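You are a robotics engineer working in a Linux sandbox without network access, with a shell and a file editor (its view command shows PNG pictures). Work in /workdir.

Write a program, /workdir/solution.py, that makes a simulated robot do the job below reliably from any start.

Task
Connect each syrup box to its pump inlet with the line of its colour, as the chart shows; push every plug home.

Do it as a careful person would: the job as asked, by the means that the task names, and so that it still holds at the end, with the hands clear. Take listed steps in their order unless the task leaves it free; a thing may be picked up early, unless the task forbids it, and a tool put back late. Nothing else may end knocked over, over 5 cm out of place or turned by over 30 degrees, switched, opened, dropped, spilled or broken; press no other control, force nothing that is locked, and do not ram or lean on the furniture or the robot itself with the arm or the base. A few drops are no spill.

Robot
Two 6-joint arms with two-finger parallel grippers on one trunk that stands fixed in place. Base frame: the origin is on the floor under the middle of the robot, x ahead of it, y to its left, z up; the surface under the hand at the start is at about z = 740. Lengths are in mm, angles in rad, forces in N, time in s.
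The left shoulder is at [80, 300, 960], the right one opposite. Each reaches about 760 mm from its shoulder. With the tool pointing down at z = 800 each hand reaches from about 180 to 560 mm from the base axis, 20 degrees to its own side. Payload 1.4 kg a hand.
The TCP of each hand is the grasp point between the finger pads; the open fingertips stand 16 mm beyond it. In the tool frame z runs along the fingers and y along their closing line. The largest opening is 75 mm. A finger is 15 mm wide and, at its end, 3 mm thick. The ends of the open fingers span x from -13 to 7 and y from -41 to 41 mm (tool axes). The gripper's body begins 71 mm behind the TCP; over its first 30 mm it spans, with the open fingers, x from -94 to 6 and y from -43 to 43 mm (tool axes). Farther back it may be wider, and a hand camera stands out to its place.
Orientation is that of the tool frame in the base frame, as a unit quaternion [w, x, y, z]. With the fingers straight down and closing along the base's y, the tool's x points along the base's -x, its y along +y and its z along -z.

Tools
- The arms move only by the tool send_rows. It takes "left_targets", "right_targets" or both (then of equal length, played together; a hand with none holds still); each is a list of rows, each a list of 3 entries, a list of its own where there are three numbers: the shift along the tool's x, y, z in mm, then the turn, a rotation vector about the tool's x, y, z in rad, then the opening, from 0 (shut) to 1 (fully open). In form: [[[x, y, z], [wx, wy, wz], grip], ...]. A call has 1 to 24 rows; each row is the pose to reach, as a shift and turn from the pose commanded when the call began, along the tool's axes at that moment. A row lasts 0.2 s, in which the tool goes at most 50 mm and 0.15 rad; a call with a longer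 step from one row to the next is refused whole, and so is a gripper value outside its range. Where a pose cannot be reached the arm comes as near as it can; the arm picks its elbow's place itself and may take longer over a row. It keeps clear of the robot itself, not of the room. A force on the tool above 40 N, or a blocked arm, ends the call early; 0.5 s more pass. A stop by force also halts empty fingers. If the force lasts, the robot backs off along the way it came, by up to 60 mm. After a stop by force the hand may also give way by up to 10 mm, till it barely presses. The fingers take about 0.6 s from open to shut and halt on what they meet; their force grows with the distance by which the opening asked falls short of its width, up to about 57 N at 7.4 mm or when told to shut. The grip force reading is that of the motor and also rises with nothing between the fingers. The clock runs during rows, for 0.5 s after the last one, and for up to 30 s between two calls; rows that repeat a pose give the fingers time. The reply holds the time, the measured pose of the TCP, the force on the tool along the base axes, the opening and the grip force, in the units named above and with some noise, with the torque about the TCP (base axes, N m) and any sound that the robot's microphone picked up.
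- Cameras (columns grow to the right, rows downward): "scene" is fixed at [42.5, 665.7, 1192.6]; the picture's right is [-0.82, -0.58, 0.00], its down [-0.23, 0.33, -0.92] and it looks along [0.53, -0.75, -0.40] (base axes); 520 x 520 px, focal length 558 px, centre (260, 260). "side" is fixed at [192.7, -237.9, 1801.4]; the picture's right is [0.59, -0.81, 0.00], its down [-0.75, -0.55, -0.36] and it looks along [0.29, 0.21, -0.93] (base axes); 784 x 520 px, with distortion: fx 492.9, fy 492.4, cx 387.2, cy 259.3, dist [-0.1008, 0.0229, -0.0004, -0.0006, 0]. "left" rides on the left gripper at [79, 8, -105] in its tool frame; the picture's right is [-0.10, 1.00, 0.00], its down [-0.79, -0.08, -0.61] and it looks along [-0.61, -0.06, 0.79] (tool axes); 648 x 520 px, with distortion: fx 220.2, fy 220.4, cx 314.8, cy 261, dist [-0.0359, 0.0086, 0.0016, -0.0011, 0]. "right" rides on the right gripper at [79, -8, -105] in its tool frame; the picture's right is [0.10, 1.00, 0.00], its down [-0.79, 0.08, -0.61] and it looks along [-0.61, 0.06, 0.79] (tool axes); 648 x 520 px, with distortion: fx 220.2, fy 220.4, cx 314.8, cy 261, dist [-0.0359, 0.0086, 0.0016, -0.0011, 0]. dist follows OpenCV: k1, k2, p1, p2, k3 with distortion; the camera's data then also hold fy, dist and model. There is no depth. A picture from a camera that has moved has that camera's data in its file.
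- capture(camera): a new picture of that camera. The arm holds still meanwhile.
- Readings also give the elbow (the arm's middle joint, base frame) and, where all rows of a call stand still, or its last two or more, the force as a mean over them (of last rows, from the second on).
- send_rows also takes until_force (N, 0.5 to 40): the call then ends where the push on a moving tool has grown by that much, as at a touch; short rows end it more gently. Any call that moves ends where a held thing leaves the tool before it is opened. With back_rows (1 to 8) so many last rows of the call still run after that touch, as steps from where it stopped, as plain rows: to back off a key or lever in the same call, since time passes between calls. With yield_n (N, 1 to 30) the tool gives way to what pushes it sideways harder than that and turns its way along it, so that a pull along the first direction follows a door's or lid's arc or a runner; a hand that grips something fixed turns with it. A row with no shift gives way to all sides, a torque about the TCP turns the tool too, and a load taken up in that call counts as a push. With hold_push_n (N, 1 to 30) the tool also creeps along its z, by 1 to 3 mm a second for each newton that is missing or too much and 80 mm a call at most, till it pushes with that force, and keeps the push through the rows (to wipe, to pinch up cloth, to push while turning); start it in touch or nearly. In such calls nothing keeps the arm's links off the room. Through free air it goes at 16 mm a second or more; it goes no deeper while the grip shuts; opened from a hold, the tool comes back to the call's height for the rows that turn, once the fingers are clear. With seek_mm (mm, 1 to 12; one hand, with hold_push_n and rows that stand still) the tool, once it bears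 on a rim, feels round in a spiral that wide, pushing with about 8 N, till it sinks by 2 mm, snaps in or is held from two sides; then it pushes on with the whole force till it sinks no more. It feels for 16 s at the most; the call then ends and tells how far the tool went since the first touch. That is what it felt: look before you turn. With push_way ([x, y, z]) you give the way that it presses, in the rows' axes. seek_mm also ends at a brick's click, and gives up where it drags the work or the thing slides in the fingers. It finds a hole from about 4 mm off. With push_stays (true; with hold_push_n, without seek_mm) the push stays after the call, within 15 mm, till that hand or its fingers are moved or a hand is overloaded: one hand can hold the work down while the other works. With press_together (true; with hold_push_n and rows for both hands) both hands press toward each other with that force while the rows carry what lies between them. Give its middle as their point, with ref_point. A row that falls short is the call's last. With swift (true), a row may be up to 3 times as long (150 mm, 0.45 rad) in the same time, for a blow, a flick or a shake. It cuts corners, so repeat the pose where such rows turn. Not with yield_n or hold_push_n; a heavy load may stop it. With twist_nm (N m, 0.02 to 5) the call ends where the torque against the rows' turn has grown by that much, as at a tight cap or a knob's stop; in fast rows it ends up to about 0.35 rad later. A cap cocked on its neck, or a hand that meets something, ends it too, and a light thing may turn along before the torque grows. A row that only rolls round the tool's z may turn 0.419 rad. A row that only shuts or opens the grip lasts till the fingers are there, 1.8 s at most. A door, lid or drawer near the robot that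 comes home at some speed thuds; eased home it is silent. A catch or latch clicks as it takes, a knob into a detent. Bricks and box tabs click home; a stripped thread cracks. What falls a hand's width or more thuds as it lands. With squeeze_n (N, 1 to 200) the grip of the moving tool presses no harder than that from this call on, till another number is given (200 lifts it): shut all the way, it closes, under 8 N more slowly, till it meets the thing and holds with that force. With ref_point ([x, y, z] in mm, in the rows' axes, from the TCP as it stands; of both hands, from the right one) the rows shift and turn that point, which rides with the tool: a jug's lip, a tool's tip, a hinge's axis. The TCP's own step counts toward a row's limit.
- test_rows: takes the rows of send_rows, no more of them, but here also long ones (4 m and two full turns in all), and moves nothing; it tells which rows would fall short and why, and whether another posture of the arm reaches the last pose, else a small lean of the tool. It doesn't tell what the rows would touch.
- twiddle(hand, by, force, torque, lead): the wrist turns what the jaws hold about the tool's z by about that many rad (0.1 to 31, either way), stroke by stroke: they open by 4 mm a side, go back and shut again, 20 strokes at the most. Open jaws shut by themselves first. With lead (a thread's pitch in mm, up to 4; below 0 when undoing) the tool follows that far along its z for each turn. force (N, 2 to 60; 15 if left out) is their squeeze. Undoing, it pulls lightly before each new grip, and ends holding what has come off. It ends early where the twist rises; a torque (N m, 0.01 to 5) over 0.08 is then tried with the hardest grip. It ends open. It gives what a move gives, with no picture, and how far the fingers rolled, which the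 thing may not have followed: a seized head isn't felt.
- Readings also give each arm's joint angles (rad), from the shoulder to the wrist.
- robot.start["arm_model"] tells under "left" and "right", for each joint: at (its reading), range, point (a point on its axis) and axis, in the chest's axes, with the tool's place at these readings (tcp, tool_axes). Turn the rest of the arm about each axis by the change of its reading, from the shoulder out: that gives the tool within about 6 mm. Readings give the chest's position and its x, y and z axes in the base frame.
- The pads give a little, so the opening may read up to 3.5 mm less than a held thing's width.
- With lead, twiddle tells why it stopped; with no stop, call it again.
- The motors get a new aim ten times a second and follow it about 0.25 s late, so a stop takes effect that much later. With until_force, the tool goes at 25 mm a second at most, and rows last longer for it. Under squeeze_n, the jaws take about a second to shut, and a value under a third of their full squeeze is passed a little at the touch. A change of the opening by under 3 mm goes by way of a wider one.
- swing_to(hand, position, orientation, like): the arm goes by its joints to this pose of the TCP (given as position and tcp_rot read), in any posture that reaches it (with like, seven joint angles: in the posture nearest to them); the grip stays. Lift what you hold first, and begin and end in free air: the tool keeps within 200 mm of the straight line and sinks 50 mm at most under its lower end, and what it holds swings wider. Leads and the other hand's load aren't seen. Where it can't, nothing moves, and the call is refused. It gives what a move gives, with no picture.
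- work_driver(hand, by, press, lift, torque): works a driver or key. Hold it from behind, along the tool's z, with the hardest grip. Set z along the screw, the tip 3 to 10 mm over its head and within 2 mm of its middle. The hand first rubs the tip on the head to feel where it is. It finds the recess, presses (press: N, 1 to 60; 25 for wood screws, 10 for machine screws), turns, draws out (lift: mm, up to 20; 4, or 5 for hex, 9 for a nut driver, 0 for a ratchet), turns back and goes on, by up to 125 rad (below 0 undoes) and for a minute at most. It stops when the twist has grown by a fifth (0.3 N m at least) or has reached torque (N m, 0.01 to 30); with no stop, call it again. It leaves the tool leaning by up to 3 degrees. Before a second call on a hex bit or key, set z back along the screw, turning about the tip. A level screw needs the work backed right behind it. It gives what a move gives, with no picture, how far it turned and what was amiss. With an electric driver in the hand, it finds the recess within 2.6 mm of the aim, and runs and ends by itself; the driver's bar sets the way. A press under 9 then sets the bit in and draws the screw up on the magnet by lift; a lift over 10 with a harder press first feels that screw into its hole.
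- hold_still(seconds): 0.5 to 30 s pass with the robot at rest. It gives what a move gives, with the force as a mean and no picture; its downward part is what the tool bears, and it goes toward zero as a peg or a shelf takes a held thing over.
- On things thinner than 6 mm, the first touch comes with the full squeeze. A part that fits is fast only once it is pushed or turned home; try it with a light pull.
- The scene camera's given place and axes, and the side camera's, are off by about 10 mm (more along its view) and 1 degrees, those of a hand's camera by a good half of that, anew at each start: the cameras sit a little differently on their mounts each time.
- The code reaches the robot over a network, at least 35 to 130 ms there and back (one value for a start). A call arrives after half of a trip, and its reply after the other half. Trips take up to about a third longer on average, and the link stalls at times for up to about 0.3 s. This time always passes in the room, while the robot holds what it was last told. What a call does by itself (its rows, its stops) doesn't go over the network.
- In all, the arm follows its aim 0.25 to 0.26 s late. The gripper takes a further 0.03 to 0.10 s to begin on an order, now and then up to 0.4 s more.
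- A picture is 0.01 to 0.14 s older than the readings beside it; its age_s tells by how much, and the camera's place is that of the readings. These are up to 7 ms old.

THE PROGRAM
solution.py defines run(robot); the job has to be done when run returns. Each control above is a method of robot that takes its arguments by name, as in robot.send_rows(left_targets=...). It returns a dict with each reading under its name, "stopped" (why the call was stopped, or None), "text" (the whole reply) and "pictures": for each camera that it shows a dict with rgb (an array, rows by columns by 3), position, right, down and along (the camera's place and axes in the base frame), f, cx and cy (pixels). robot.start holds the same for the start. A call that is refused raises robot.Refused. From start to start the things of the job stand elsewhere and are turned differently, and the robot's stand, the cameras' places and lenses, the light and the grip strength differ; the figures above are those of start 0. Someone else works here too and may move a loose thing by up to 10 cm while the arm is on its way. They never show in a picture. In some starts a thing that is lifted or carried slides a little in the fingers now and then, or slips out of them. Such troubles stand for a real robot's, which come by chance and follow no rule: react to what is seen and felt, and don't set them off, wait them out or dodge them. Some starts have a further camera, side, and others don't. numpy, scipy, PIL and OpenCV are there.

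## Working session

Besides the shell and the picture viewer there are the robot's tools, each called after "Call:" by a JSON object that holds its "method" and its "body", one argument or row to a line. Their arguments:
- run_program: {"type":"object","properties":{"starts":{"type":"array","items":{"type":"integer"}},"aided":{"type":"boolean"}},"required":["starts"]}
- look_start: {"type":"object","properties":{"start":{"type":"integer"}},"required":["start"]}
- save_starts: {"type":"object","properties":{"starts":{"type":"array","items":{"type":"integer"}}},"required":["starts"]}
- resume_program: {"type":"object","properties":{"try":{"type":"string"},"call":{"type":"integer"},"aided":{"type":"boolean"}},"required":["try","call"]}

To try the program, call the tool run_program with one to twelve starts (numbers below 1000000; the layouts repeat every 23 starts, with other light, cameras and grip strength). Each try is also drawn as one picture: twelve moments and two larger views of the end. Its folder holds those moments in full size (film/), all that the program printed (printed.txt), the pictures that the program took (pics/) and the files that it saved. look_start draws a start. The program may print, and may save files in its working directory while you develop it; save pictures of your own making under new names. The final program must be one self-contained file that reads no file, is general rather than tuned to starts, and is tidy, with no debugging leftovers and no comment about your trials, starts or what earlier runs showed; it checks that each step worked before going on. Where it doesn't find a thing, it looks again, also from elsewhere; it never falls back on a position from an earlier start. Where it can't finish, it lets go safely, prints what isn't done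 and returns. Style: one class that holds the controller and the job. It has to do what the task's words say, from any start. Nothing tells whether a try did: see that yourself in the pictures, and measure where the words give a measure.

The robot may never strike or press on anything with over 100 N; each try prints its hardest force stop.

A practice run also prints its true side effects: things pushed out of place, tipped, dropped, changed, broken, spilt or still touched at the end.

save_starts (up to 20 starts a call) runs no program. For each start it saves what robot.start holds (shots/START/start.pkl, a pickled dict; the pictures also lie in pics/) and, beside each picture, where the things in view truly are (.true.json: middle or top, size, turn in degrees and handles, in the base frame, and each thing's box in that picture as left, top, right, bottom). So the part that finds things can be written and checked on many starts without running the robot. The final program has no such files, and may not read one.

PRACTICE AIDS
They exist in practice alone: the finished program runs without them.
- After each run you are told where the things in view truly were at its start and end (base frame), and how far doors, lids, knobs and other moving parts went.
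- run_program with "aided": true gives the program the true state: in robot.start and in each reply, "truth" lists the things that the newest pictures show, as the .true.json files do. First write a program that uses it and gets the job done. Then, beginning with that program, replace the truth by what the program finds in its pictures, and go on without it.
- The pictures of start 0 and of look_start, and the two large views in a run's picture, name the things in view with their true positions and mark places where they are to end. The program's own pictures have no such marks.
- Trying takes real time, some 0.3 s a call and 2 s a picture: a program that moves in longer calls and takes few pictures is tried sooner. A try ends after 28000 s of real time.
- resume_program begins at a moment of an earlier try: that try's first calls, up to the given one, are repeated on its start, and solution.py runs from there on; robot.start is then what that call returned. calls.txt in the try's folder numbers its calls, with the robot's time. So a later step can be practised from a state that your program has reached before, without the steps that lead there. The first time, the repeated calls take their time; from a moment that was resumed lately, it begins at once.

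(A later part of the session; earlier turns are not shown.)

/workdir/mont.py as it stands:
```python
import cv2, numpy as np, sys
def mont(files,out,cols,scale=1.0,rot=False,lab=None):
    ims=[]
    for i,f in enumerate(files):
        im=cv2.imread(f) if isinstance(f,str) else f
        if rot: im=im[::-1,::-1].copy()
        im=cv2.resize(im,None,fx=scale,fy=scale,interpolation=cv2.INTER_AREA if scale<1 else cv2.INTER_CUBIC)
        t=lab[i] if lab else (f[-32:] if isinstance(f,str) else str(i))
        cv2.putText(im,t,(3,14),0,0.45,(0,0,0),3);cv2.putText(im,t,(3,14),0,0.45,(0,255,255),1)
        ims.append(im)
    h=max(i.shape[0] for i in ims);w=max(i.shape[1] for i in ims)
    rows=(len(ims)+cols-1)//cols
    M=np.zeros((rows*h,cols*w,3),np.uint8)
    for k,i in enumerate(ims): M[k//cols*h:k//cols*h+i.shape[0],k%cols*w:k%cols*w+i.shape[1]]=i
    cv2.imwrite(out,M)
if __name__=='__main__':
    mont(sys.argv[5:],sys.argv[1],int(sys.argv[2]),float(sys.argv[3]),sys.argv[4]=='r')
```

```bash
cd /workdir && python3 top.py 027_start2572 20 260; cat top.py; cat dev.py
```

```text
from replay import *
import re
run=sys.argv[1]; s,C=calls(run); cs=caps(C); a,b=int(sys.argv[2]),int(sys.argv[3])
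hs=[int(m) for m in re.findall(r'^(?:HANDLE|TUG) (\d+)',open('runs/'+run+'/log.txt').read(),re.M)]+[cs[-1]]
ims=[];lab=[]
G=np.moveaxis(np.mgrid[640:190:-1.5,480:-480:-1.5,744:745][...,0],0,2)
for n in hs:
    if not a<=n<=b: continue
    two=[c for c in cs if c<=n][-2:]; im=np.zeros(G.shape,'f4')
    for c in two:
        j,v=view_at(s,C,c); t=j.sample(v.rgb,j.project(v,G)); m=v.arm.side*G[...,1]>0; im[m]=t[m]
    ims.append(im[:,:,::-1].clip(0,255).astype('u1').copy()); lab.append(str(n))
mont(ims,'tmp/a.jpg',3,1,lab=lab)


# ======================= development harness =======================
import pickle, time, traceback
np.set_printoptions(precision=2, suppress=True, linewidth=220)
_LOG = open("log.txt", "w")
def log(*a):
    print(*a, file=_LOG, flush=True)
class Rec:
    def __init__(s, robot):
        s.r = robot; s.start = robot.start; s.Refused = robot.Refused; s.n = 0; s.truth = robot.start.get("truth"); s.job = None
        s.f = open("calls.pkl", "wb"); pickle.dump(robot.start, s.f)
    def __getattr__(s, k):
        fn = getattr(s.r, k)
        def g(**kw):
            try: r = fn(**kw)
            except s.Refused as e:
                log("REFUSED", k, e); raise
            s.n += 1
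            if r.get("truth"): s.truth = r["truth"]
            if r.get("stopped"): log("#%d STOPPED" % s.n, r["stopped"])
            for line in r["text"].split("\n"):
                if not line.startswith(("clock", "left_", "right_", "chest", "taken", "left joints", "right joints", "truth", "stops so far", "stopped in")): log("#%d   ~" % s.n, line[:200])
            d = {a: b for a, b in r.items() if a not in ("pictures", "text", "left", "right", "scene", "side")}
            if k == "capture":
                p = dict(r["pictures"][kw["camera"]]); p["rgb"] = cv2.imencode(".png", p["rgb"])[1]; d["pic"] = p
                d["job"] = pickle.dumps({a: b for a, b in vars(s.job).items() if a not in ("robot", "views", "ground") and not callable(b)})
            pickle.dump((s.n, k, kw, d), s.f); s.f.flush()
            return r
        return g
def restore(robot, run, n):
    import glob
    f = open(glob.glob('/workdir/runs/%s/calls.pkl' % run)[0], 'rb'); start = pickle.load(f)
    while True:
        m, k, kw, d = pickle.load(f)
        if m == n: break
    r = Rec(robot); r.start = start; r.n = n
    r.f = open("calls.pkl", "wb"); pickle.dump(start, r.f)
    j = r.job = SyrupLines(r); vars(j).update(pickle.loads(d['job']))
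    return r, j
def tr(r, name):
    return [(t['centre'], t.get('yaw'), t.get('tilt')) for t in (r.truth or []) if t['name'].startswith(name)]
def G(g):
    return g and "%s lean%d sk%d o%d %s %.1f" % ((g.arm.name, g.sense, round(g.tilt / DEG)), round(g.lean / DEG), round(g.skew / DEG), g.opening, "direct" if g.direct else "relay", g.cost)
def H(j, arm):
    P, R = j.pose(arm); h = arm.held; c = P + R @ (h.centre + 2 * h.axis); a = R @ h.axis
    o = "held %s %.1f" % (h.centre, np.degrees(np.arctan2(h.axis[2], -h.axis[0])))
    T = tr(j.robot, h.colour + " plug")
    if T:
        t = min(T, key=lambda t: np.linalg.norm(t[0] - c)); o += " true-est %s yaw %s/%.1f tilt %s/%.1f" % (t[0] - c, t[1], np.degrees(np.arctan2(a[1], a[0])), t[2], np.degrees(np.arccos(a[2])))
    return o
```

```bash
cd /workdir && grep -n "HANDLE\|DONE\|FAILED\|TUG" runs/027_start2572/log.txt | cut -c1-170 | head -90; sed -n 1,16p runs/027_start2572/log.txt | cut -c1-200
```

```text
12:HANDLE 31 46.8 blue pump ('left', 1, 42) lean0 sk-13 o35 direct 0.4
28: DONE 59
38:HANDLE 64 95.2 red pump ('right', 1, 42) lean10 sk0 o33 direct 0.3
55: DONE 101
64:HANDLE 106 159.0 orange pump ('left', 1, 42) lean-10 sk0 o33 direct 0.3
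79: DONE 135
87:HANDLE 140 209.8 yellow pump ('right', 1, 42) lean20 sk0 o33 direct 0.7
104: DONE 172
111:HANDLE 177 264.9 green pump ('left', 1, 42) lean0 sk0 o33 direct 0.0
130: DONE 212
136:HANDLE 217 329.5 blue blue ('right', 1, 42) lean0 sk0 o33 direct 0.0
156: DONE 250
161:HANDLE 255 382.8 yellow yellow ('left', 1, 42) lean0 sk-26 o39 direct 0.9
177: DONE 284
181:HANDLE 289 430.9 orange orange ('right', 1, 42) lean20 sk13 o35 direct 1.1
197: DONE 317
200:HANDLE 322 476.1 red red ('left', 1, 42) lean10 sk13 o35 direct 0.8
204: PICK FAILED
207:HANDLE 336 500.4 green green ('right', 1, 42) lean0 sk0 o33 direct 0.0
224: DONE 366
226:HANDLE 371 551.1 red red ('right', 1, 25) lean0 sk0 o33 relay 3.5
235:HANDLE 390 586.9 red red ('right', 1, 25) lean0 sk0 o33 relay 3.5
239: PICK FAILED
241:HANDLE 404 617.6 red red ('left', 1, 25) lean0 sk-26 o39 relay 3.9
246: PICK FAILED
248:HANDLE 417 638.7 red red ('left', -1, 25) lean0 sk0 o33 relay 4.0
252: PICK FAILED
254:HANDLE 430 658.3 red red ('left', 1, 10) lean0 sk-26 o39 relay 4.2
258: PICK FAILED
260:TUG 443 red [460.92  71.6  748.96] (array([432.,  14., 740.]), 'left', 0.0, 0)
263:HANDLE 454 698.1 red red ('right', -1, -5) lean20 sk0 o33 relay 5.8
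273:HANDLE 473 737.0 red red ('right', 1, 25) lean0 sk0 o33 relay 3.5
277: PICK FAILED
279:TUG 487 red [462.3   86.14 748.87] (array([412.,  -2., 740.]), 'left', 0.0, 0)
284:HANDLE 503 789.5 red red ('right', 1, 25) lean0 sk0 o33 relay 6.0
288: PICK FAILED
289:TUG 530 red [ 348. -126.  740.] (array([ 408., -132.,  740.]), 'right', 0.0, 0)
291:TUG 549 red [ 348. -122.  740.] (array([364., -42., 740.]), 'right', 0.0, 0)
294:TUG 575 red [ 348. -122.  740.] (array([350., -66., 740.]), 'right', 0.0, 0)
297:TUG 601 red [ 356. -126.  740.] (array([388., -52., 740.]), 'right', 0.0, 0)
301:TUG 619 red [476.15  82.13 748.9 ] (array([434., -14., 740.]), 'left', 0.0, 0)
306:HANDLE 636 1001.5 red red ('left', 1, 42) lean-10 sk-26 o39 direct 3.7
309: PICK FAILED
311:TUG 649 red [455.5  101.1  748.91] (array([392., -18., 740.]), 'left', 0.0, 0)
316:HANDLE 666 1051.3 red red ('left', 1, -5) lean0 sk0 o33 relay 3.6
320: PICK FAILED
322:TUG 679 red [ 352. -122.  740.] (array([408., -68., 740.]), 'right', 0.0, 0)
325:TUG 686 red [548.6   74.26 748.98] (array([436.,  12., 740.]), 'left', 0.0, 0)
330:TUG 702 red [546.1   67.13 748.94] (array([412.,  -2., 740.]), 'left', 0.0, 0)
333:TUG 709 red [545.76  66.92 748.89] (array([436., -40., 740.]), 'left', 0.0, 0)
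336:TUG 716 red [ 354. -122.  740.] (array([352., -70., 740.]), 'right', 0.0, 0)
340:TUG 734 red [539.54  70.24 748.86] (array([388., -10., 740.]), 'left', 0.0, 0)
345:TUG 751 red [540.84  71.24 748.86] (array([434.,  14., 740.]), 'left', 0.0, 0)
350:TUG 767 red [540.36  70.36 748.88] (array([410., -66., 740.]), 'left', 0.4, 0)
353:TUG 775 red [541.03  71.98 748.86] (array([370., -32., 740.]), 'left', 0.0, 0)
357:TUG 804 red [ 358. -134.  740.] (array([ 434., -132.,  740.]), 'right', 0.0, 0)
362:TUG 819 red [534.97  59.49 748.99] (array([430., -40., 740.]), 'left', 0.0, 0)
364:TUG 839 red [ 362. -136.  740.] (array([ 408., -146.,  740.]), 'right', 0.0, 0)
368:TUG 864 red [ 406. -160.  740.] (array([ 452., -158.,  740.]), 'right', 0.4, 0)
371:TUG 888 red [ 428. -170.  740.] (array([406., -94., 740.]), 'right', 0.0, 0)
374:TUG 914 red [ 384. -144.  740.] (array([ 372., -100.,  740.]), 'right', 0.0, 0)
[[539.0, 331.0, 4.0], [553.0, 200.0, -0.0], [555.0, -196.0, -1.0], [553.0, -321.0, -1.0], [551.0, -446.0, -1.0], [559.0, 1.0, -1.0]] {'red': np.int64(2), 'yellow': np.int64(3), 'blue': np.int64(0), 'o
   ? red pump [ 516. -500.  749.] -80 1.42 ('right', 1, 42) lean10 sk0 o33 direct 0.3 -1.2
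   ? red red [435.  95. 749.] 98 1.37 ('right', 1, 25) lean0 sk0 o33 relay 3.5 16.3
   ? yellow pump [ 523. -371.  749.] -72 1.36 ('right', 1, 42) lean20 sk0 o33 direct 0.7 -0.8
   ? yellow yellow [508. 223. 749.] 79 1.16 ('left', 1, 42) lean-10 sk0 o33 direct 0.3 9.2
   ? blue blue [ 352. -372.  749.] -90 1.43 ('right', 1, 42) lean0 sk0 o33 direct 0.0 8.8
   ? blue pump [362. 228. 749.] 89 1.43 ('left', 1, 42) lean0 sk-13 o35 direct 0.4 -2.6
   ? orange orange [ 524. -298.  749.] -85 1.42 ('right', 1, 42) lean20 sk0 o33 direct 0.7 16.5
   ? orange pump [489. 298. 749.] 84 1.3 ('left', 1, 42) lean-10 sk0 o33 direct 0.3 -1.2
   ? green green [ 398. -356.  749.] -93 1.47 ('right', 1, 42) lean0 sk0 o33 direct 0.0 16.5
   ? green pump [426. 243. 749.] 87 1.41 ('left', 1, 42) lean0 sk0 o33 direct 0.0 0.0
HANDLE 31 46.8 blue pump ('left', 1, 42) lean0 sk-13 o35 direct 0.4
 look_for 33 0.0 [(array([ 0.33, -2.88, -0.22]), 88, np.float64(1.37), np.float64(0.77))]
  clasp 37 ('left', 1, 42) lean0 sk-13 o35 direct 0.4 -3.0 [ 1.44 -2.2   2.48] width 16.1
 present 44 True [558.85  -0.53  -0.02] held [-6.79  0.   15.7 ] 42.3
  hold 44 [2. 0. 1.] 0.0 0.44
```

View /workdir/tmp/a.jpg

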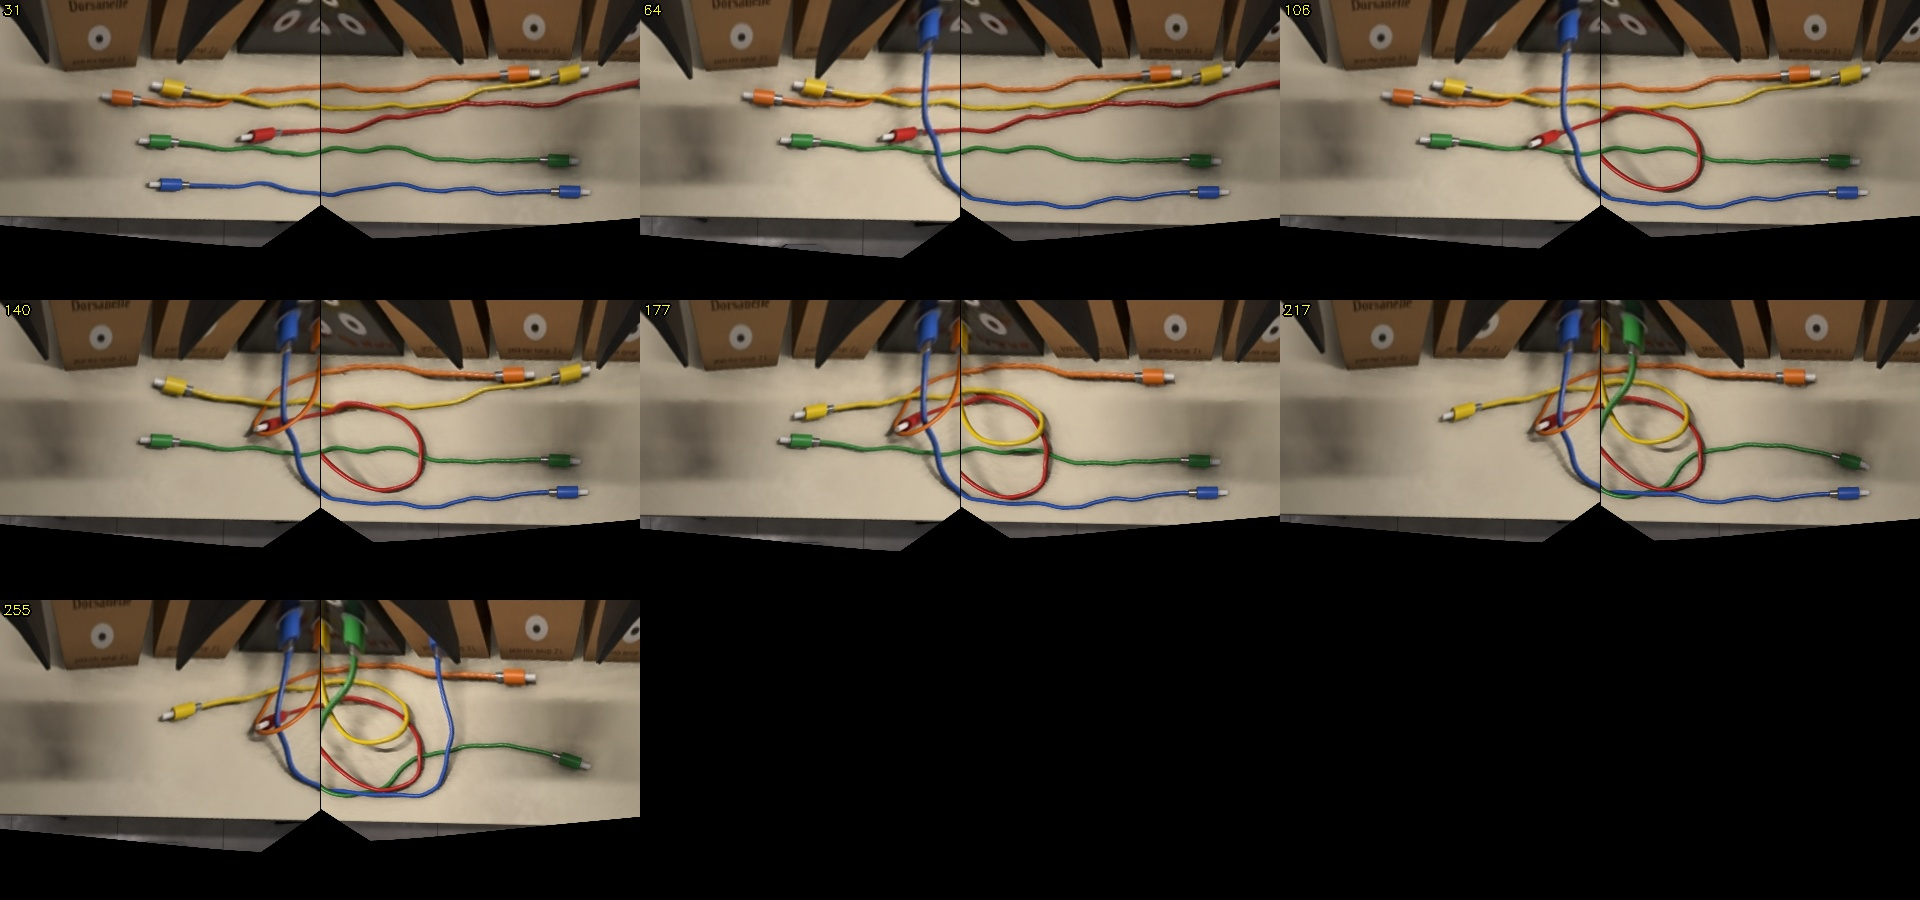

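```bash
cd /workdir && grep -n "HANDLE\|DONE\|FAILED\|TUG" runs/027_start2302/log.txt | cut -c1-170 | head -60; awk '/HANDLE 4[0-9][0-9]/{p=1} p' runs/027_start2302/log.txt | cut -c1-190 | head -150
```

```text
12:HANDLE 31 48.2 blue pump ('left', 1, 42) lean0 sk-13 o35 direct 0.4
29: DONE 60
39:HANDLE 65 100.0 yellow pump ('right', 1, 42) lean20 sk0 o33 direct 0.7
55: DONE 94
64:HANDLE 99 150.4 green pump ('left', 1, 42) lean0 sk-13 o35 direct 0.4
98: DONE 151
106:HANDLE 156 233.6 red pump ('right', 1, 42) lean0 sk0 o33 direct 0.0
122: DONE 189
129:HANDLE 194 293.7 orange pump ('left', 1, 42) lean-10 sk0 o33 direct 0.3
145: DONE 225
151:HANDLE 230 348.6 blue blue ('right', 1, 42) lean0 sk0 o33 direct 0.0
168: DONE 259
173:HANDLE 264 398.8 yellow yellow ('left', 1, 42) lean-20 sk0 o26 direct 1.2
192: DONE 295
196:HANDLE 300 452.2 red red ('left', 1, 42) lean0 sk0 o33 direct 0.0
218: DONE 337
221:HANDLE 342 509.2 green green ('right', 1, 42) lean0 sk0 o33 direct 0.0
238: DONE 370
240:HANDLE 375 554.7 orange orange ('right', 1, 25) lean0 sk26 o39 relay 3.9
245:HANDLE 393 587.1 orange orange ('right', 1, 42) lean0 sk0 o33 direct 0.0
304: INSERT FAILED 473
307:HANDLE 485 718.6 orange orange ('right', 1, 42) lean0 sk0 o33 direct 0.0
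330: INSERT FAILED 522
331:HANDLE 527 774.2 orange orange push_home
344:HANDLE 552 805.1 orange orange push_home
357:HANDLE 577 835.9 orange orange push_home
HANDLE 485 718.6 orange orange ('right', 1, 42) lean0 sk0 o33 direct 0.0
 look_for 487 0.04 [(array([ 1.42, -0.7 , -0.55]), -41, np.float64(1.36), np.float64(0.81))]
  clasp 491 ('right', 1, 42) lean0 sk0 o33 direct 0.0 -3.0 [ 2.63 -0.04  3.02] width 16.7
 present 496 True [ 552.52 -310.45    0.  ] held [-6.08 -0.   15.35] 42.4
  hold 496 [0.   0.   0.75] 0.0 0.61
  gap 11 499 True [-14.22  -0.48  -1.52] [-0.7  -2.44 -6.93  3.93 -7.02  0.49]
  gap 5 501 True [-6.56 -1.53  1.27] [-0.07 -1.38 -8.98  4.59 -8.61 -0.22]
  hold 501 [0. 0. 0.] 1.75 0.95
  peck 502 [0.  1.6] [-2.39  0.24  1.29]
  peck 503 [0.  1.6] [2.61 0.03 1.83]
   F 3.0 [ 0.91 -0.02  3.46] [-4.5, 0.5, 0.8] False
   F 6.5 [3.05 0.08 3.97] [-8.4, -0.3, 0.4] False
   F 10.0 [7.69 0.18 4.5 ] [-10.1, 0.8, -1.5] False
   F 10.0 [8.65 0.09 4.65] [-14.6, 0.3, 0.2] False
   hard 508 [-24.8, 1.2, 2.0] [-24.34, 0.05, 2.45] [3.92 0.05 3.34] [ 0.24 -0.53  0.21]
   F 18.0 [ 7.97 -1.    2.85] [-4.4, 0.0, 3.8] False
#510 STOPPED stopped in row 8 (right hand): the arm was blocked; the commanded pose is now the measured one
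   hard 512 [-2.4, -0.2, 3.5] [-34.47, -0.12, 7.33] [ 0.45 -0.77  2.13] [0.2  5.16 0.  ]
   F 22.0 [ 7.54 -0.84  0.04] [-3.0, -0.7, 2.7] False
#514 STOPPED stopped in row 8 (right hand): the force on the tool passed its limit at 40 N (the readings are from after the stop); the commanded pose is now the measured one
   hard 516 [-1.8, 0.2, 1.7] [-34.47, -0.12, 7.33] [ 0.2  -0.87  2.78] [0.2  6.36 0.01]
   F 26.0 [ 6.94 -1.41  0.15] [-2.0, 0.3, 0.6] False
   F -2.5 [ 5.76 -1.21  0.77] [4.7, -0.5, -2.2] False
 INSERT FAILED 522
HANDLE 527 774.2 orange orange push_home
  at 0.9166666666666666 [-3.57  0.27 -1.05]
   F 3.0 [11.13  0.7  -0.8 ] [-6.5, -1.2, -0.7] False
   F 6.5 [12.29 -0.22  0.07] [-8.6, -0.1, -0.8] False
   F 10.0 [13.81  0.53  0.66] [-11.9, 0.3, -0.6] False
   hard 535 [-24.6, -0.7, 3.3] [-25.46, -0.69, 2.99] [ 3.68 -0.52  3.57] [-0.39  0.25  0.34]
   F 18.0 [12.96 -0.65 -1.44] [-3.5, 0.7, 4.2] False
#537 STOPPED stopped in row 9 (right hand): the arm was blocked; the commanded pose is now the measured one
   hard 539 [-4.0, -0.4, 4.0] [-36.18, -1.03, 8.39] [-0.32 -2.35  2.65] [-0.52  5.24 -0.02]
   F 22.0 [11.91 -1.52 -2.95] [-2.6, -0.3, 3.7] False
#541 STOPPED stopped in row 8 (right hand): the force on the tool passed its limit at 40 N (the readings are from after the stop); the commanded pose is now the measured one
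   hard 543 [-3.7, -0.7, 4.6] [-36.18, -1.03, 8.39] [ 0.77 -2.11  3.79] [-0.3   7.06 -0.27]
   F 26.0 [11.47 -1.81 -3.42] [-3.5, -0.1, 3.9] False
HANDLE 552 805.1 orange orange push_home
  at 0.9166666666666666 [-3.7   0.16 -1.19]
   F 3.0 [10.86  0.7   0.28] [-4.4, -0.4, -0.5] False
   F 6.5 [11.76  0.84  0.86] [-8.8, -0.9, -1.6] False
   F 10.0 [12.77  1.09  1.47] [-13.2, -0.7, -0.1] False
   hard 560 [-24.5, -0.4, 2.9] [-25.19, -1.06, 2.97] [ 3.56 -0.74  3.38] [-0.35 -0.06  0.24]
   F 18.0 [12.05 -0.29 -0.79] [-4.7, -0.9, 2.9] False
#562 STOPPED stopped in row 9 (right hand): the arm was blocked; the commanded pose is now the measured one
   hard 564 [-3.4, -0.1, 5.0] [-34.59, -0.69, 7.39] [ 0.15 -2.86  1.31] [-0.59  5.19 -0.16]
   F 22.0 [11.25 -1.59 -3.85] [-1.9, 0.0, 4.8] False
#566 STOPPED stopped in row 9 (right hand): the force on the tool passed its limit at 40 N (the readings are from after the stop); the commanded pose is now the measured one
   hard 568 [-2.6, 0.2, 3.4] [-39.63, 0.83, 7.83] [ 0.78 -2.08  2.56] [-0.32  7.23 -0.27]
   F 26.0 [10.87 -1.65 -4.75] [-3.3, -0.2, 2.4] False
HANDLE 577 835.9 orange orange push_home
  at 0.9375 [-5.37 -0.27 -0.69]
   F 3.0 [9.14 0.66 2.27] [-6.5, -0.7, 0.9] False
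   F 6.5 [10.12  0.8   2.64] [-12.0, -0.9, 2.9] False
   F 10.0 [11.01  0.81  3.63] [-14.2, 0.2, 0.5] False
   hard 585 [-24.3, 0.5, 3.5] [-25.39, -0.68, 3.35] [ 3.38 -0.3   3.26] [ 0.17 -0.01  0.32]
   F 18.0 [ 9.73 -0.34  1.48] [-4.7, 0.0, 4.7] False
#587 STOPPED stopped in row 9 (right hand): the arm was blocked; the commanded pose is now the measured one
   hard 589 [-2.7, 0.5, 3.7] [-33.94, -0.41, 6.71] [ 0.92 -2.43 -0.55] [-0.08  4.99  0.03]
   F 22.0 [ 9.88 -1.63 -3.23] [-1.0, -0.5, 2.4] False
#591 STOPPED stopped in row 9 (right hand): the arm was blocked; the commanded pose is now the measured one
   hard 593 [-0.8, 0.2, 1.1] [-37.33, 0.14, 7.57] [ 2.89 -1.8   1.65] [0.03 6.56 0.08]
   F 26.0 [11.6  -0.95 -4.57] [-1.3, -0.2, 1.8] False
END 871.2 [('orange', 'orange')]
```

```bash
cd /workdir && sed -n 219,306p runs/027_start2302/log.txt | cut -c1-170; python3 replay.py 027_start2302 370 530
```

```text
   ? orange orange [ 448. -310.  749.] -135 1.47 ('right', -1, 25) lean0 sk0 o33 relay 4.0 6.0
   ? green green [ 443. -382.  749.] -52 1.44 ('right', 1, 42) lean0 sk0 o33 direct 0.0 4.5
HANDLE 342 509.2 green green ('right', 1, 42) lean0 sk0 o33 direct 0.0
 look_for 344 0.14 [(array([ 0.61, -0.53, -0.55]), -52, np.float64(1.38), np.float64(0.83))]
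  clasp 348 ('right', 1, 42) lean0 sk0 o33 direct 0.0 -3.0 [-1.05  0.23  2.99] width 16.5
 present 353 True [ 524.77 -438.1    -0.08] held [-8.8  -0.   17.87] 42.2
  hold 353 [0.  0.3 0. ] 0.0 0.57
  gap 11 356 True [-13.04  -2.59  -0.8 ] [ 1.95 -5.25 -4.73  6.88 -0.78 -2.36]
  gap 5 358 True [-6.33  0.22  1.71] [ 0.12 -3.   -6.77  7.08 -2.81 -3.09]
  hold 358 [0.  0.3 0. ] 0.0 0.97
  peck 359 [0.  1.6] [3.17 0.85 0.21]
   F 3.0 [1.07 1.37 1.45] [-3.8, -0.8, -0.5] False
   F 6.5 [3.46 1.98 2.29] [-6.3, -1.0, -1.2] False
   F 10.0 [9.01 2.07 2.78] [-9.3, 0.1, -1.8] False
   F 10.0 [10.71  1.82  2.64] [-12.3, 1.3, 0.6] False
#364 STOPPED stopped in row 6 (right hand): the arm was blocked; the commanded pose is now the measured one
#364   ~ heard: snap
   hard 366 [0.0, 0.5, -0.3] [-11.89, 1.13, -6.76] [26.44  0.52 -1.05] [-0.26 -1.59  0.55]
   F 18.0 [37.03  2.53  1.85] [-0.3, -0.8, -0.6] True
 DONE 370
   ? orange orange [ 447. -310.  749.] -134 1.16 ('right', 1, 25) lean0 sk26 o39 relay 3.9 7.3
HANDLE 375 554.7 orange orange ('right', 1, 25) lean0 sk26 o39 relay 3.9
 look_for 377 0.0 [(array([ 0.24,  0.11, -0.05]), -135, np.float64(1.16), np.float64(0.5))]
  clasp 381 ('right', 1, 25) lean0 sk26 o39 relay 3.9 -3.0 [-1.44  4.07  5.54] width 16.5
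 set_down 382 (array([ 422.84, -380.  ,  749.  ]), -82) 16.5
   ? orange orange [ 438. -387.  749.] -80 0.96 ('right', 1, 42) lean0 sk0 o33 direct 0.0 4.6
HANDLE 393 587.1 orange orange ('right', 1, 42) lean0 sk0 o33 direct 0.0
 look_for 395 0.14 []
  clasp 399 ('right', 1, 42) lean0 sk0 o33 direct 0.0 -3.0 [-0.07  2.17  3.17] width 16.4
  lag 14
 present 406 True [ 552.02 -311.04    0.  ] held [-8.32 -0.   16.81] 42.7
  hold 406 [ 0.  0. -1.] 0.0 0.39
  astray [-17. -13.  -5.]
  astray [-14. -10.  -1.]
  astray [-12.  -8.   0.]
  astray [-14.  -7.   1.]
  gap 11 412 True [-14.43  -8.57   0.75] [ 27.4   -4.25  -9.03 -24.23 -80.     8.89]
  astray [-8. -6. -2.]
  astray [-7. -1.  0.]
  astray [-6. -2.  1.]
  gap 5 417 True [-6.35 -1.3   1.29] [ 30.47  -5.42 -15.53 -26.92 -80.    11.38]
  hold 417 [0.  0.3 0.5] 4.25 0.71
  peck 418 [0.  1.6] [ 0.41 -0.18 -1.71]
   F 3.0 [ 0.83 -0.09 -0.83] [-4.0, -4.7, 0.3] False
   F 6.5 [ 2.07 -0.3   0.  ] [-9.3, -3.8, -0.3] False
   F 10.0 [2.98 0.01 0.5 ] [-13.6, -4.2, 0.8] False
  peck 423 [ 0.14 -0.6 ] [ 0.2   0.   -4.16]
   F 3.0 [ 0.82  0.1  -3.38] [-5.3, -4.9, 0.4] False
   F 6.5 [ 1.64  0.34 -2.76] [-9.4, -5.5, -0.1] False
   F 10.0 [ 2.76  0.1  -2.16] [-10.9, -3.9, -0.3] False
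  peck 428 [0.1 4.1] [ 0.11 -0.17  1.17]
   F 3.0 [ 0.82 -0.38  1.91] [-4.1, -4.3, 0.2] False
   F 6.5 [2.06 0.05 3.04] [-8.6, -4.8, -0.3] False
   F 10.0 [2.97 0.01 3.54] [-12.7, -4.8, 0.7] False
  peck 433 [2.19 1.6 ] [-0.15  0.54 -2.55]
   F 3.0 [ 0.73  0.47 -1.87] [-3.9, -5.6, -1.2] False
   F 6.5 [ 1.75  0.45 -1.14] [-7.9, -4.8, -1.0] False
   F 10.0 [ 2.78  0.76 -0.44] [-12.0, -5.4, -0.3] False
  peck 438 [-0.85  1.6 ] [-0.07  0.12 -1.7 ]
   F 3.0 [ 0.81 -0.06 -1.02] [-5.4, -5.3, 0.1] False
   F 6.5 [ 1.93  0.09 -0.3 ] [-7.4, -3.9, 0.0] False
   F 10.0 [2.97 0.17 0.54] [-10.8, -4.0, 0.7] False
  gap 11 445 True [-9.03  1.5   3.62] [ 28.75  -4.56 -14.49 -21.92 -77.    10.39]
  gap 5 447 True [-5.6   0.96  1.15] [ 27.52  -4.73 -15.23 -21.77 -77.19   9.3 ]
  hold 447 [0. 0. 0.] 0.25 0.7
  peck 448 [0.  1.6] [-0.11 -0.29 -2.22]
   F 3.0 [ 0.69 -0.71 -1.76] [-4.3, -3.9, -1.1] False
   F 6.5 [ 1.83 -0.52 -1.03] [-7.4, -5.2, -0.8] False
   F 10.0 [ 2.95 -0.27 -0.03] [-10.3, -4.5, -0.5] False
  peck 453 [ 2.  -1.4] [ 0.01  0.08 -4.15]
   F 3.0 [ 0.71 -0.02 -3.65] [-5.5, -4.9, 0.2] False
   F 6.5 [ 1.75  0.02 -2.72] [-9.7, -5.2, -1.1] False
   F 10.0 [ 2.65  0.09 -2.21] [-12.1, -5.2, -2.0] False
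  peck 458 [-0.46 -1.4 ] [ 0.1  -0.28 -4.16]
   F 3.0 [ 0.61 -0.39 -3.53] [-5.6, -5.3, -0.4] False
   F 6.5 [ 1.65 -0.18 -2.49] [-7.6, -5.2, 0.1] False
   F 10.0 [ 2.66 -0.04 -2.1 ] [-12.0, -4.8, -0.5] False
  peck 463 [1.88 4.6 ] [ 0.06 -0.3   1.06]
   F 3.0 [ 1.01 -0.3   1.71] [-4.7, -5.0, -0.2] False
   F 6.5 [ 1.84 -0.09  2.32] [-7.7, -5.8, 1.0] False
   F 10.0 [3.07 0.22 3.25] [-11.7, -4.7, -0.2] False
  peck 468 [-0.47  4.6 ] [ 0.12 -0.62  1.57]
   F 3.0 [ 0.82 -0.54  2.32] [-4.7, -5.2, -0.6] False
   F 6.5 [ 1.85 -0.72  2.95] [-7.3, -3.8, 0.4] False
   F 10.0 [ 2.97 -0.43  3.65] [-12.5, -4.2, -0.9] False
 INSERT FAILED 473
 set_down 473 (array([ 483.34, -360.  ,  749.  ]), -44) 16.4
   ? orange orange [ 484. -356.  749.] -39 1.36 ('right', 1, 42) lean0 sk0 o33 direct 0.0 2.5
```

View /workdir/tmp/a.jpg

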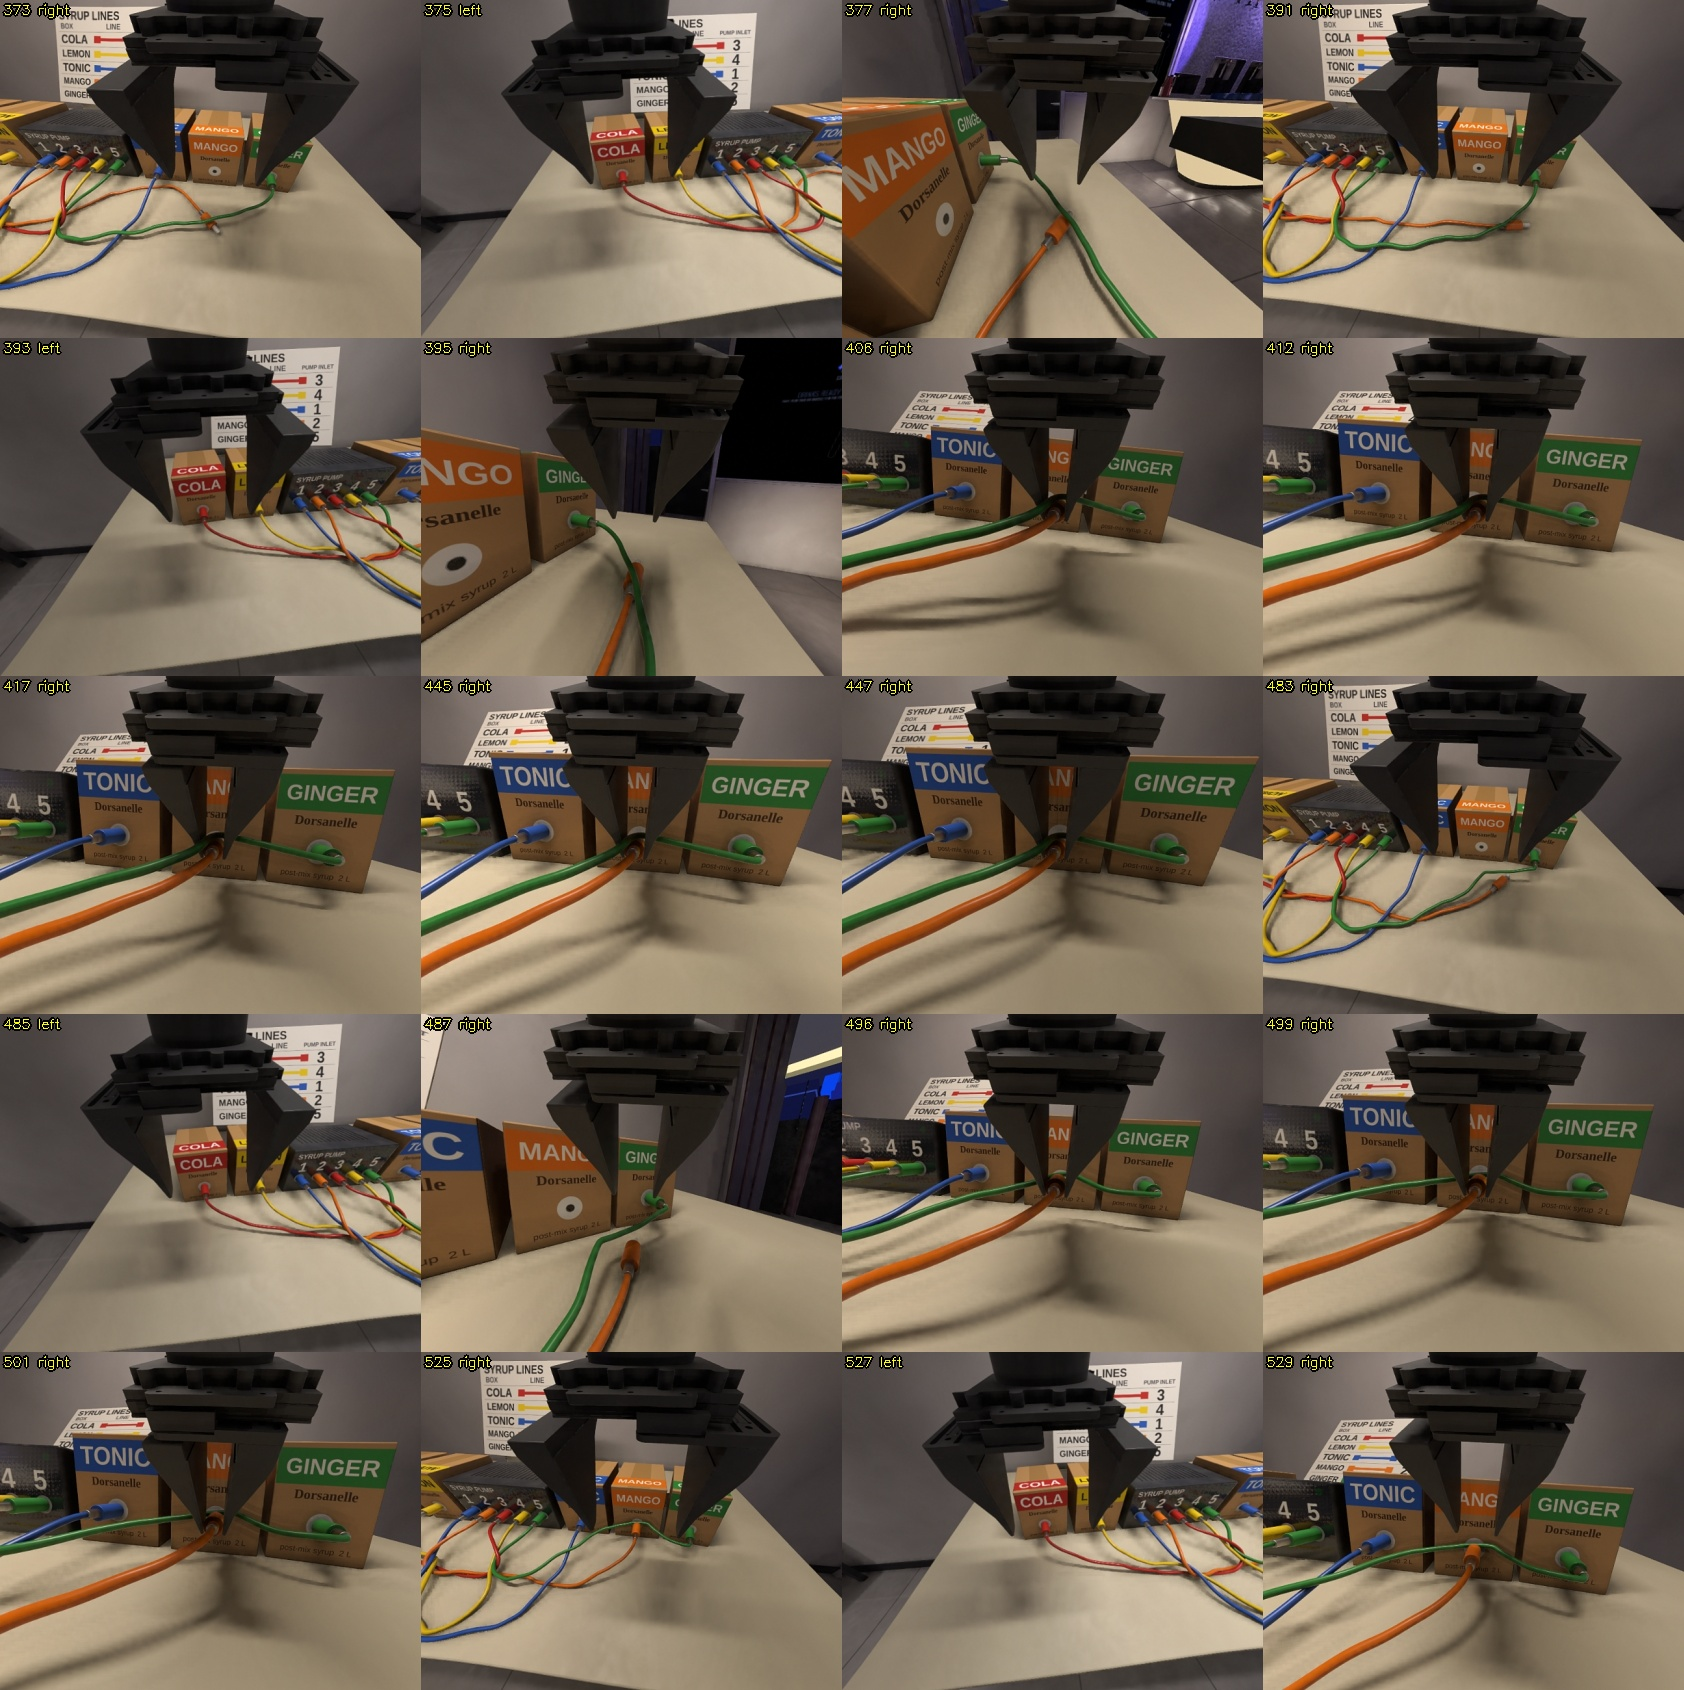

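```bash
cd /workdir && for f in runs/01[6-9]*/log.txt runs/02*/log.txt; do if grep -q push_home $f; then echo == $f; grep -n -A14 "push_home" $f | grep -E "push_home|snap|  at |F 26" | cut -c1-140; fi; done; cat parts/2vision.py | sed -n 1,400p | grep -n "def "
```

```text
== runs/016_start11/log.txt
152:HANDLE 222 328.4 green green push_home
153-  at 0.8125 [-4.28  1.34 -2.46]
164:HANDLE 246 357.2 green green push_home
165-  at 0.8541666666666666 [-0.83  0.28 -1.72]
171-#255   ~ heard: snap
509:HANDLE 607 985.1 green green push_home
510:HANDLE 613 996.9 green green push_home
511:HANDLE 619 1008.9 green green push_home
512:HANDLE 625 1021.2 green green push_home
513:HANDLE 631 1032.8 green green push_home
== runs/016_start12/log.txt
35:HANDLE 72 102.6 blue blue push_home
36-  at 0.8958333333333334 [ 0.19  0.11 -2.37]
42-#81   ~ heard: snap
236:HANDLE 329 475.8 red red push_home
237-  at 0.8958333333333334 [-2.26 -0.81 -1.36]
243-#338   ~ heard: snap
270:HANDLE 386 550.6 orange orange push_home
271-  at 0.9166666666666666 [-1.69  0.81 -1.9 ]
282:HANDLE 411 579.8 orange orange push_home
283-  at 0.875 [-1.03  0.47 -1.64]
289-#420   ~ heard: snap
== runs/016_start13/log.txt
34:HANDLE 71 98.2 blue blue push_home
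35-  at 0.6666666666666666 [-1.44  0.31 -1.62]
41-#80   ~ heard: snap
260:HANDLE 364 518.6 red red push_home
261-  at 0.8958333333333334 [-0.72 -0.58 -2.09]
265-#372   ~ heard: snap
323:HANDLE 456 637.4 orange orange push_home
324-  at 0.8541666666666666 [-1.96  0.44 -1.55]
329-#464   ~ heard: snap
== runs/016_start17/log.txt
189:HANDLE 263 402.5 yellow yellow push_home
190-  at 0.8541666666666666 [ 0.33 -0.44 -1.45]
201:HANDLE 287 431.8 yellow yellow push_home
202-  at 0.8333333333333334 [ 1.93 -0.61 -1.48]
206-#295   ~ heard: snap
269:HANDLE 392 579.0 green green push_home
270-  at 0.875 [-2.76  0.5  -1.11]
282:HANDLE 418 609.4 green green push_home
283-  at 0.8958333333333334 [-1.73  1.29 -1.22]
295:HANDLE 444 640.1 green green push_home
296-  at 0.9166666666666666 [-1.07  0.53 -0.91]
302-#453   ~ heard: snap
== runs/016_start18/log.txt
177:HANDLE 251 359.8 orange orange push_home
178-  at 0.875 [-0.2   0.43 -2.13]
190:HANDLE 277 390.4 orange orange push_home
191-  at 0.875 [ 0.1   0.35 -2.07]
202:HANDLE 301 418.5 orange orange push_home
203-  at 0.8958333333333334 [-0.39  0.59 -1.48]
242:HANDLE 366 501.8 yellow yellow push_home
243-  at 0.9166666666666666 [-0.93  0.3  -0.6 ]
255:HANDLE 392 532.2 yellow yellow push_home
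256-  at 0.8958333333333334 [-5.08  0.49  0.62]
261-#400   ~ heard: snap
289:HANDLE 448 605.4 green green push_home
290-  at 0.7916666666666666 [ 0.13  0.3  -2.41]
302:HANDLE 474 635.5 green green push_home
303-  at 0.7916666666666666 [ 0.01  0.7  -1.87]
310-#485   ~ heard: snap
344:HANDLE 556 753.4 red red push_home
345-  at 0.8958333333333334 [-1.07 -2.2  -1.16]
357:HANDLE 582 782.9 red red push_home
358-  at 0.8958333333333334 [-1.65 -1.96 -0.95]
367-#597   ~ heard: snap
394:HANDLE 647 866.9 blue blue push_home
395-  at 0.7083333333333334 [-0.9   0.79 -2.24]
406:HANDLE 670 893.8 blue blue push_home
407-  at 0.6875 [ 1.94  0.46 -1.84]
408-#675   ~ heard: snap
== runs/016_start20/log.txt
246:HANDLE 333 484.8 green green push_home
247-  at 0.8958333333333334 [-0.92  0.34 -1.76]
255-#346   ~ heard: snap
290:HANDLE 412 593.3 yellow yellow push_home
291-  at 0.8958333333333334 [-2.05 -0.22 -0.76]
300-#427   ~ heard: snap
338:HANDLE 492 697.3 orange orange push_home
339-  at 0.875 [-5.38  1.53 -2.69]
350-#508   ~ heard: snap
== runs/016_start21/log.txt
243:HANDLE 338 497.4 orange orange push_home
244-  at 0.9375 [-2.28  0.13 -0.91]
250-#347   ~ heard: snap
312:HANDLE 449 647.6 red red push_home
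313-  at 0.9166666666666666 [-2.52 -1.51 -2.09]
319-#458   ~ heard: snap
== runs/016_start22/log.txt
177:HANDLE 246 366.9 orange pump push_home
178-  at 0.8541666666666666 [-6.67  0.61  0.73]
182-#254   ~ heard: snap
== runs/016_start23/log.txt
60:HANDLE 99 138.8 blue blue push_home
61-  at 0.8541666666666666 [-1.46  0.55 -1.63]
67-#108   ~ heard: snap
259:HANDLE 371 527.1 red red push_home
260-  at 0.9583333333333334 [-0.35  0.62 -1.33]
264-#379   ~ heard: snap
== runs/016_start26/log.txt
232:HANDLE 321 477.7 yellow yellow push_home
233-  at 0.8958333333333334 [-7.19 -0.05 -0.83]
244:HANDLE 346 509.6 yellow yellow push_home
245-  at 0.9583333333333334 [-5.93 -0.43 -0.44]
256:HANDLE 371 541.4 yellow yellow push_home
257-  at 0.9166666666666666 [-2.09 -0.78 -1.21]
265-#384   ~ heard: snap
372:HANDLE 557 795.4 orange orange push_home
373-  at 0.8541666666666666 [-10.43   1.2   -2.7 ]
374:HANDLE 568 811.8 orange orange push_home
375-  at 0.8541666666666666 [-13.45   1.59  -3.35]
386:HANDLE 593 841.7 orange orange push_home
387-  at 0.875 [-5.26  0.79 -2.64]
398:HANDLE 618 871.5 orange orange push_home
399-  at 0.875 [-2.51  0.59 -1.76]
405-#627   ~ heard: snap
== runs/016_start27/log.txt
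184:HANDLE 256 370.6 orange orange push_home
185-  at 0.9166666666666666 [-2.28  0.53 -1.32]
191-#265   ~ heard: snap
256:HANDLE 375 527.6 yellow yellow push_home
257-  at 0.8958333333333334 [-8.8  -1.13 -1.21]
269:HANDLE 401 557.4 yellow yellow push_home
270-  at 0.9375 [-1.02 -0.66 -1.86]
282:HANDLE 427 587.0 yellow yellow push_home
283-  at 0.9791666666666666 [-2.62 -0.29 -1.01]
== runs/016_start33/log.txt
314:HANDLE 428 639.0 yellow yellow push_home
315-  at 0.875 [-6.83 -2.01 -2.73]
324:HANDLE 448 663.2 yellow yellow push_home
325-  at 0.9166666666666666 [-7.91 -1.51 -0.67]
329-#456   ~ heard: snap
== runs/018_start49/log.txt
335:HANDLE 469 753.4 green green push_home
336-  at 0.8125 [-2.5   2.87 -1.98]
340-#477   ~ heard: snap
== runs/018_start56/log.txt
61:HANDLE 103 150.1 blue pump push_home
62-  at 0.9166666666666666 [-3.32 -0.21  0.62]
66-#111   ~ heard: snap
== runs/019_start39/log.txt
265:HANDLE 406 592.8 red red push_home
266-  at 0.9166666666666666 [-1.27 -1.41 -1.56]
270-#414   ~ heard: snap
== runs/020_start68/log.txt
256:HANDLE 418 609.2 green green push_home
257-  at 0.8541666666666666 [-3.92  2.56 -2.43]
261-#426   ~ heard: snap
== runs/020_start72/log.txt
144:HANDLE 229 363.7 green pump push_home
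145-  at 0.8958333333333334 [-2.77  0.5  -1.18]
149-#237   ~ heard: snap
== runs/027_start2302/log.txt
331:HANDLE 527 774.2 orange orange push_home
332-  at 0.9166666666666666 [-3.57  0.27 -1.05]
343-   F 26.0 [11.47 -1.81 -3.42] [-3.5, -0.1, 3.9] False
344:HANDLE 552 805.1 orange orange push_home
345-  at 0.9166666666666666 [-3.7   0.16 -1.19]
356-   F 26.0 [10.87 -1.65 -4.75] [-3.3, -0.2, 2.4] False
357:HANDLE 577 835.9 orange orange push_home
358-  at 0.9375 [-5.37 -0.27 -0.69]
369-   F 26.0 [11.6  -0.95 -4.57] [-1.3, -0.2, 1.8] False
== runs/027_start2338/log.txt
181:HANDLE 283 455.3 blue blue push_home
182-  at 0.8333333333333334 [-0.04  0.78 -2.44]
186-#291   ~ heard: snap
== runs/027_start2448/log.txt
144:HANDLE 229 336.0 green pump push_home
145-  at 0.9166666666666666 [-8.39  0.57  0.5 ]
149-#237   ~ heard: snap
3:    def snap(self, arm):
21:    def balance(self, view, rgb):
30:    def colour_maps(rgb, glare):
32:        def above(excess, blur):
53:    def place_camera(self, view):
63:    def project(view, points):
76:    def rays(view, pixels):
81:    def on_level(self, view, pixels, height):
86:    def sample(image, pixels, outside=0.0):
93:    def finger_outline(opening, side):
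100:    def cover(self, view, solids):
109:    def plug_corners(self, centre, axis):
115:    def mask_view(self, view):
133:    def in_sight(self, view, points, mask):
136:    def find_edges(self, view, inside, points, along, outward, reach):
159:    def misfit(self, view, points, found, normals):
167:    def front(self, name):
172:    def socket(self, name, index=2):
177:    def seat(self, port):
183:    def front_outline(name):
195:    def match_front(self, view, name, reach):
210:    def match_fronts(self, view, names, reach):
214:    def match_fingers(self, view, reach):
228:    def equations(self, view, match):
246:    def adjust(self, view, rounds):
274:    def calibrate_mount(self, view):
298:    def blobs(self, view, image, height):
306:    def find_mouths(self, view):
324:    def find_rings(self, view):
345:    def loosen(self, name, shift, turn):
350:    def register(self, view, names, rings):
370:    def anchor(self, view, name, rings):
385:    def look(self, arm, search=False):
```

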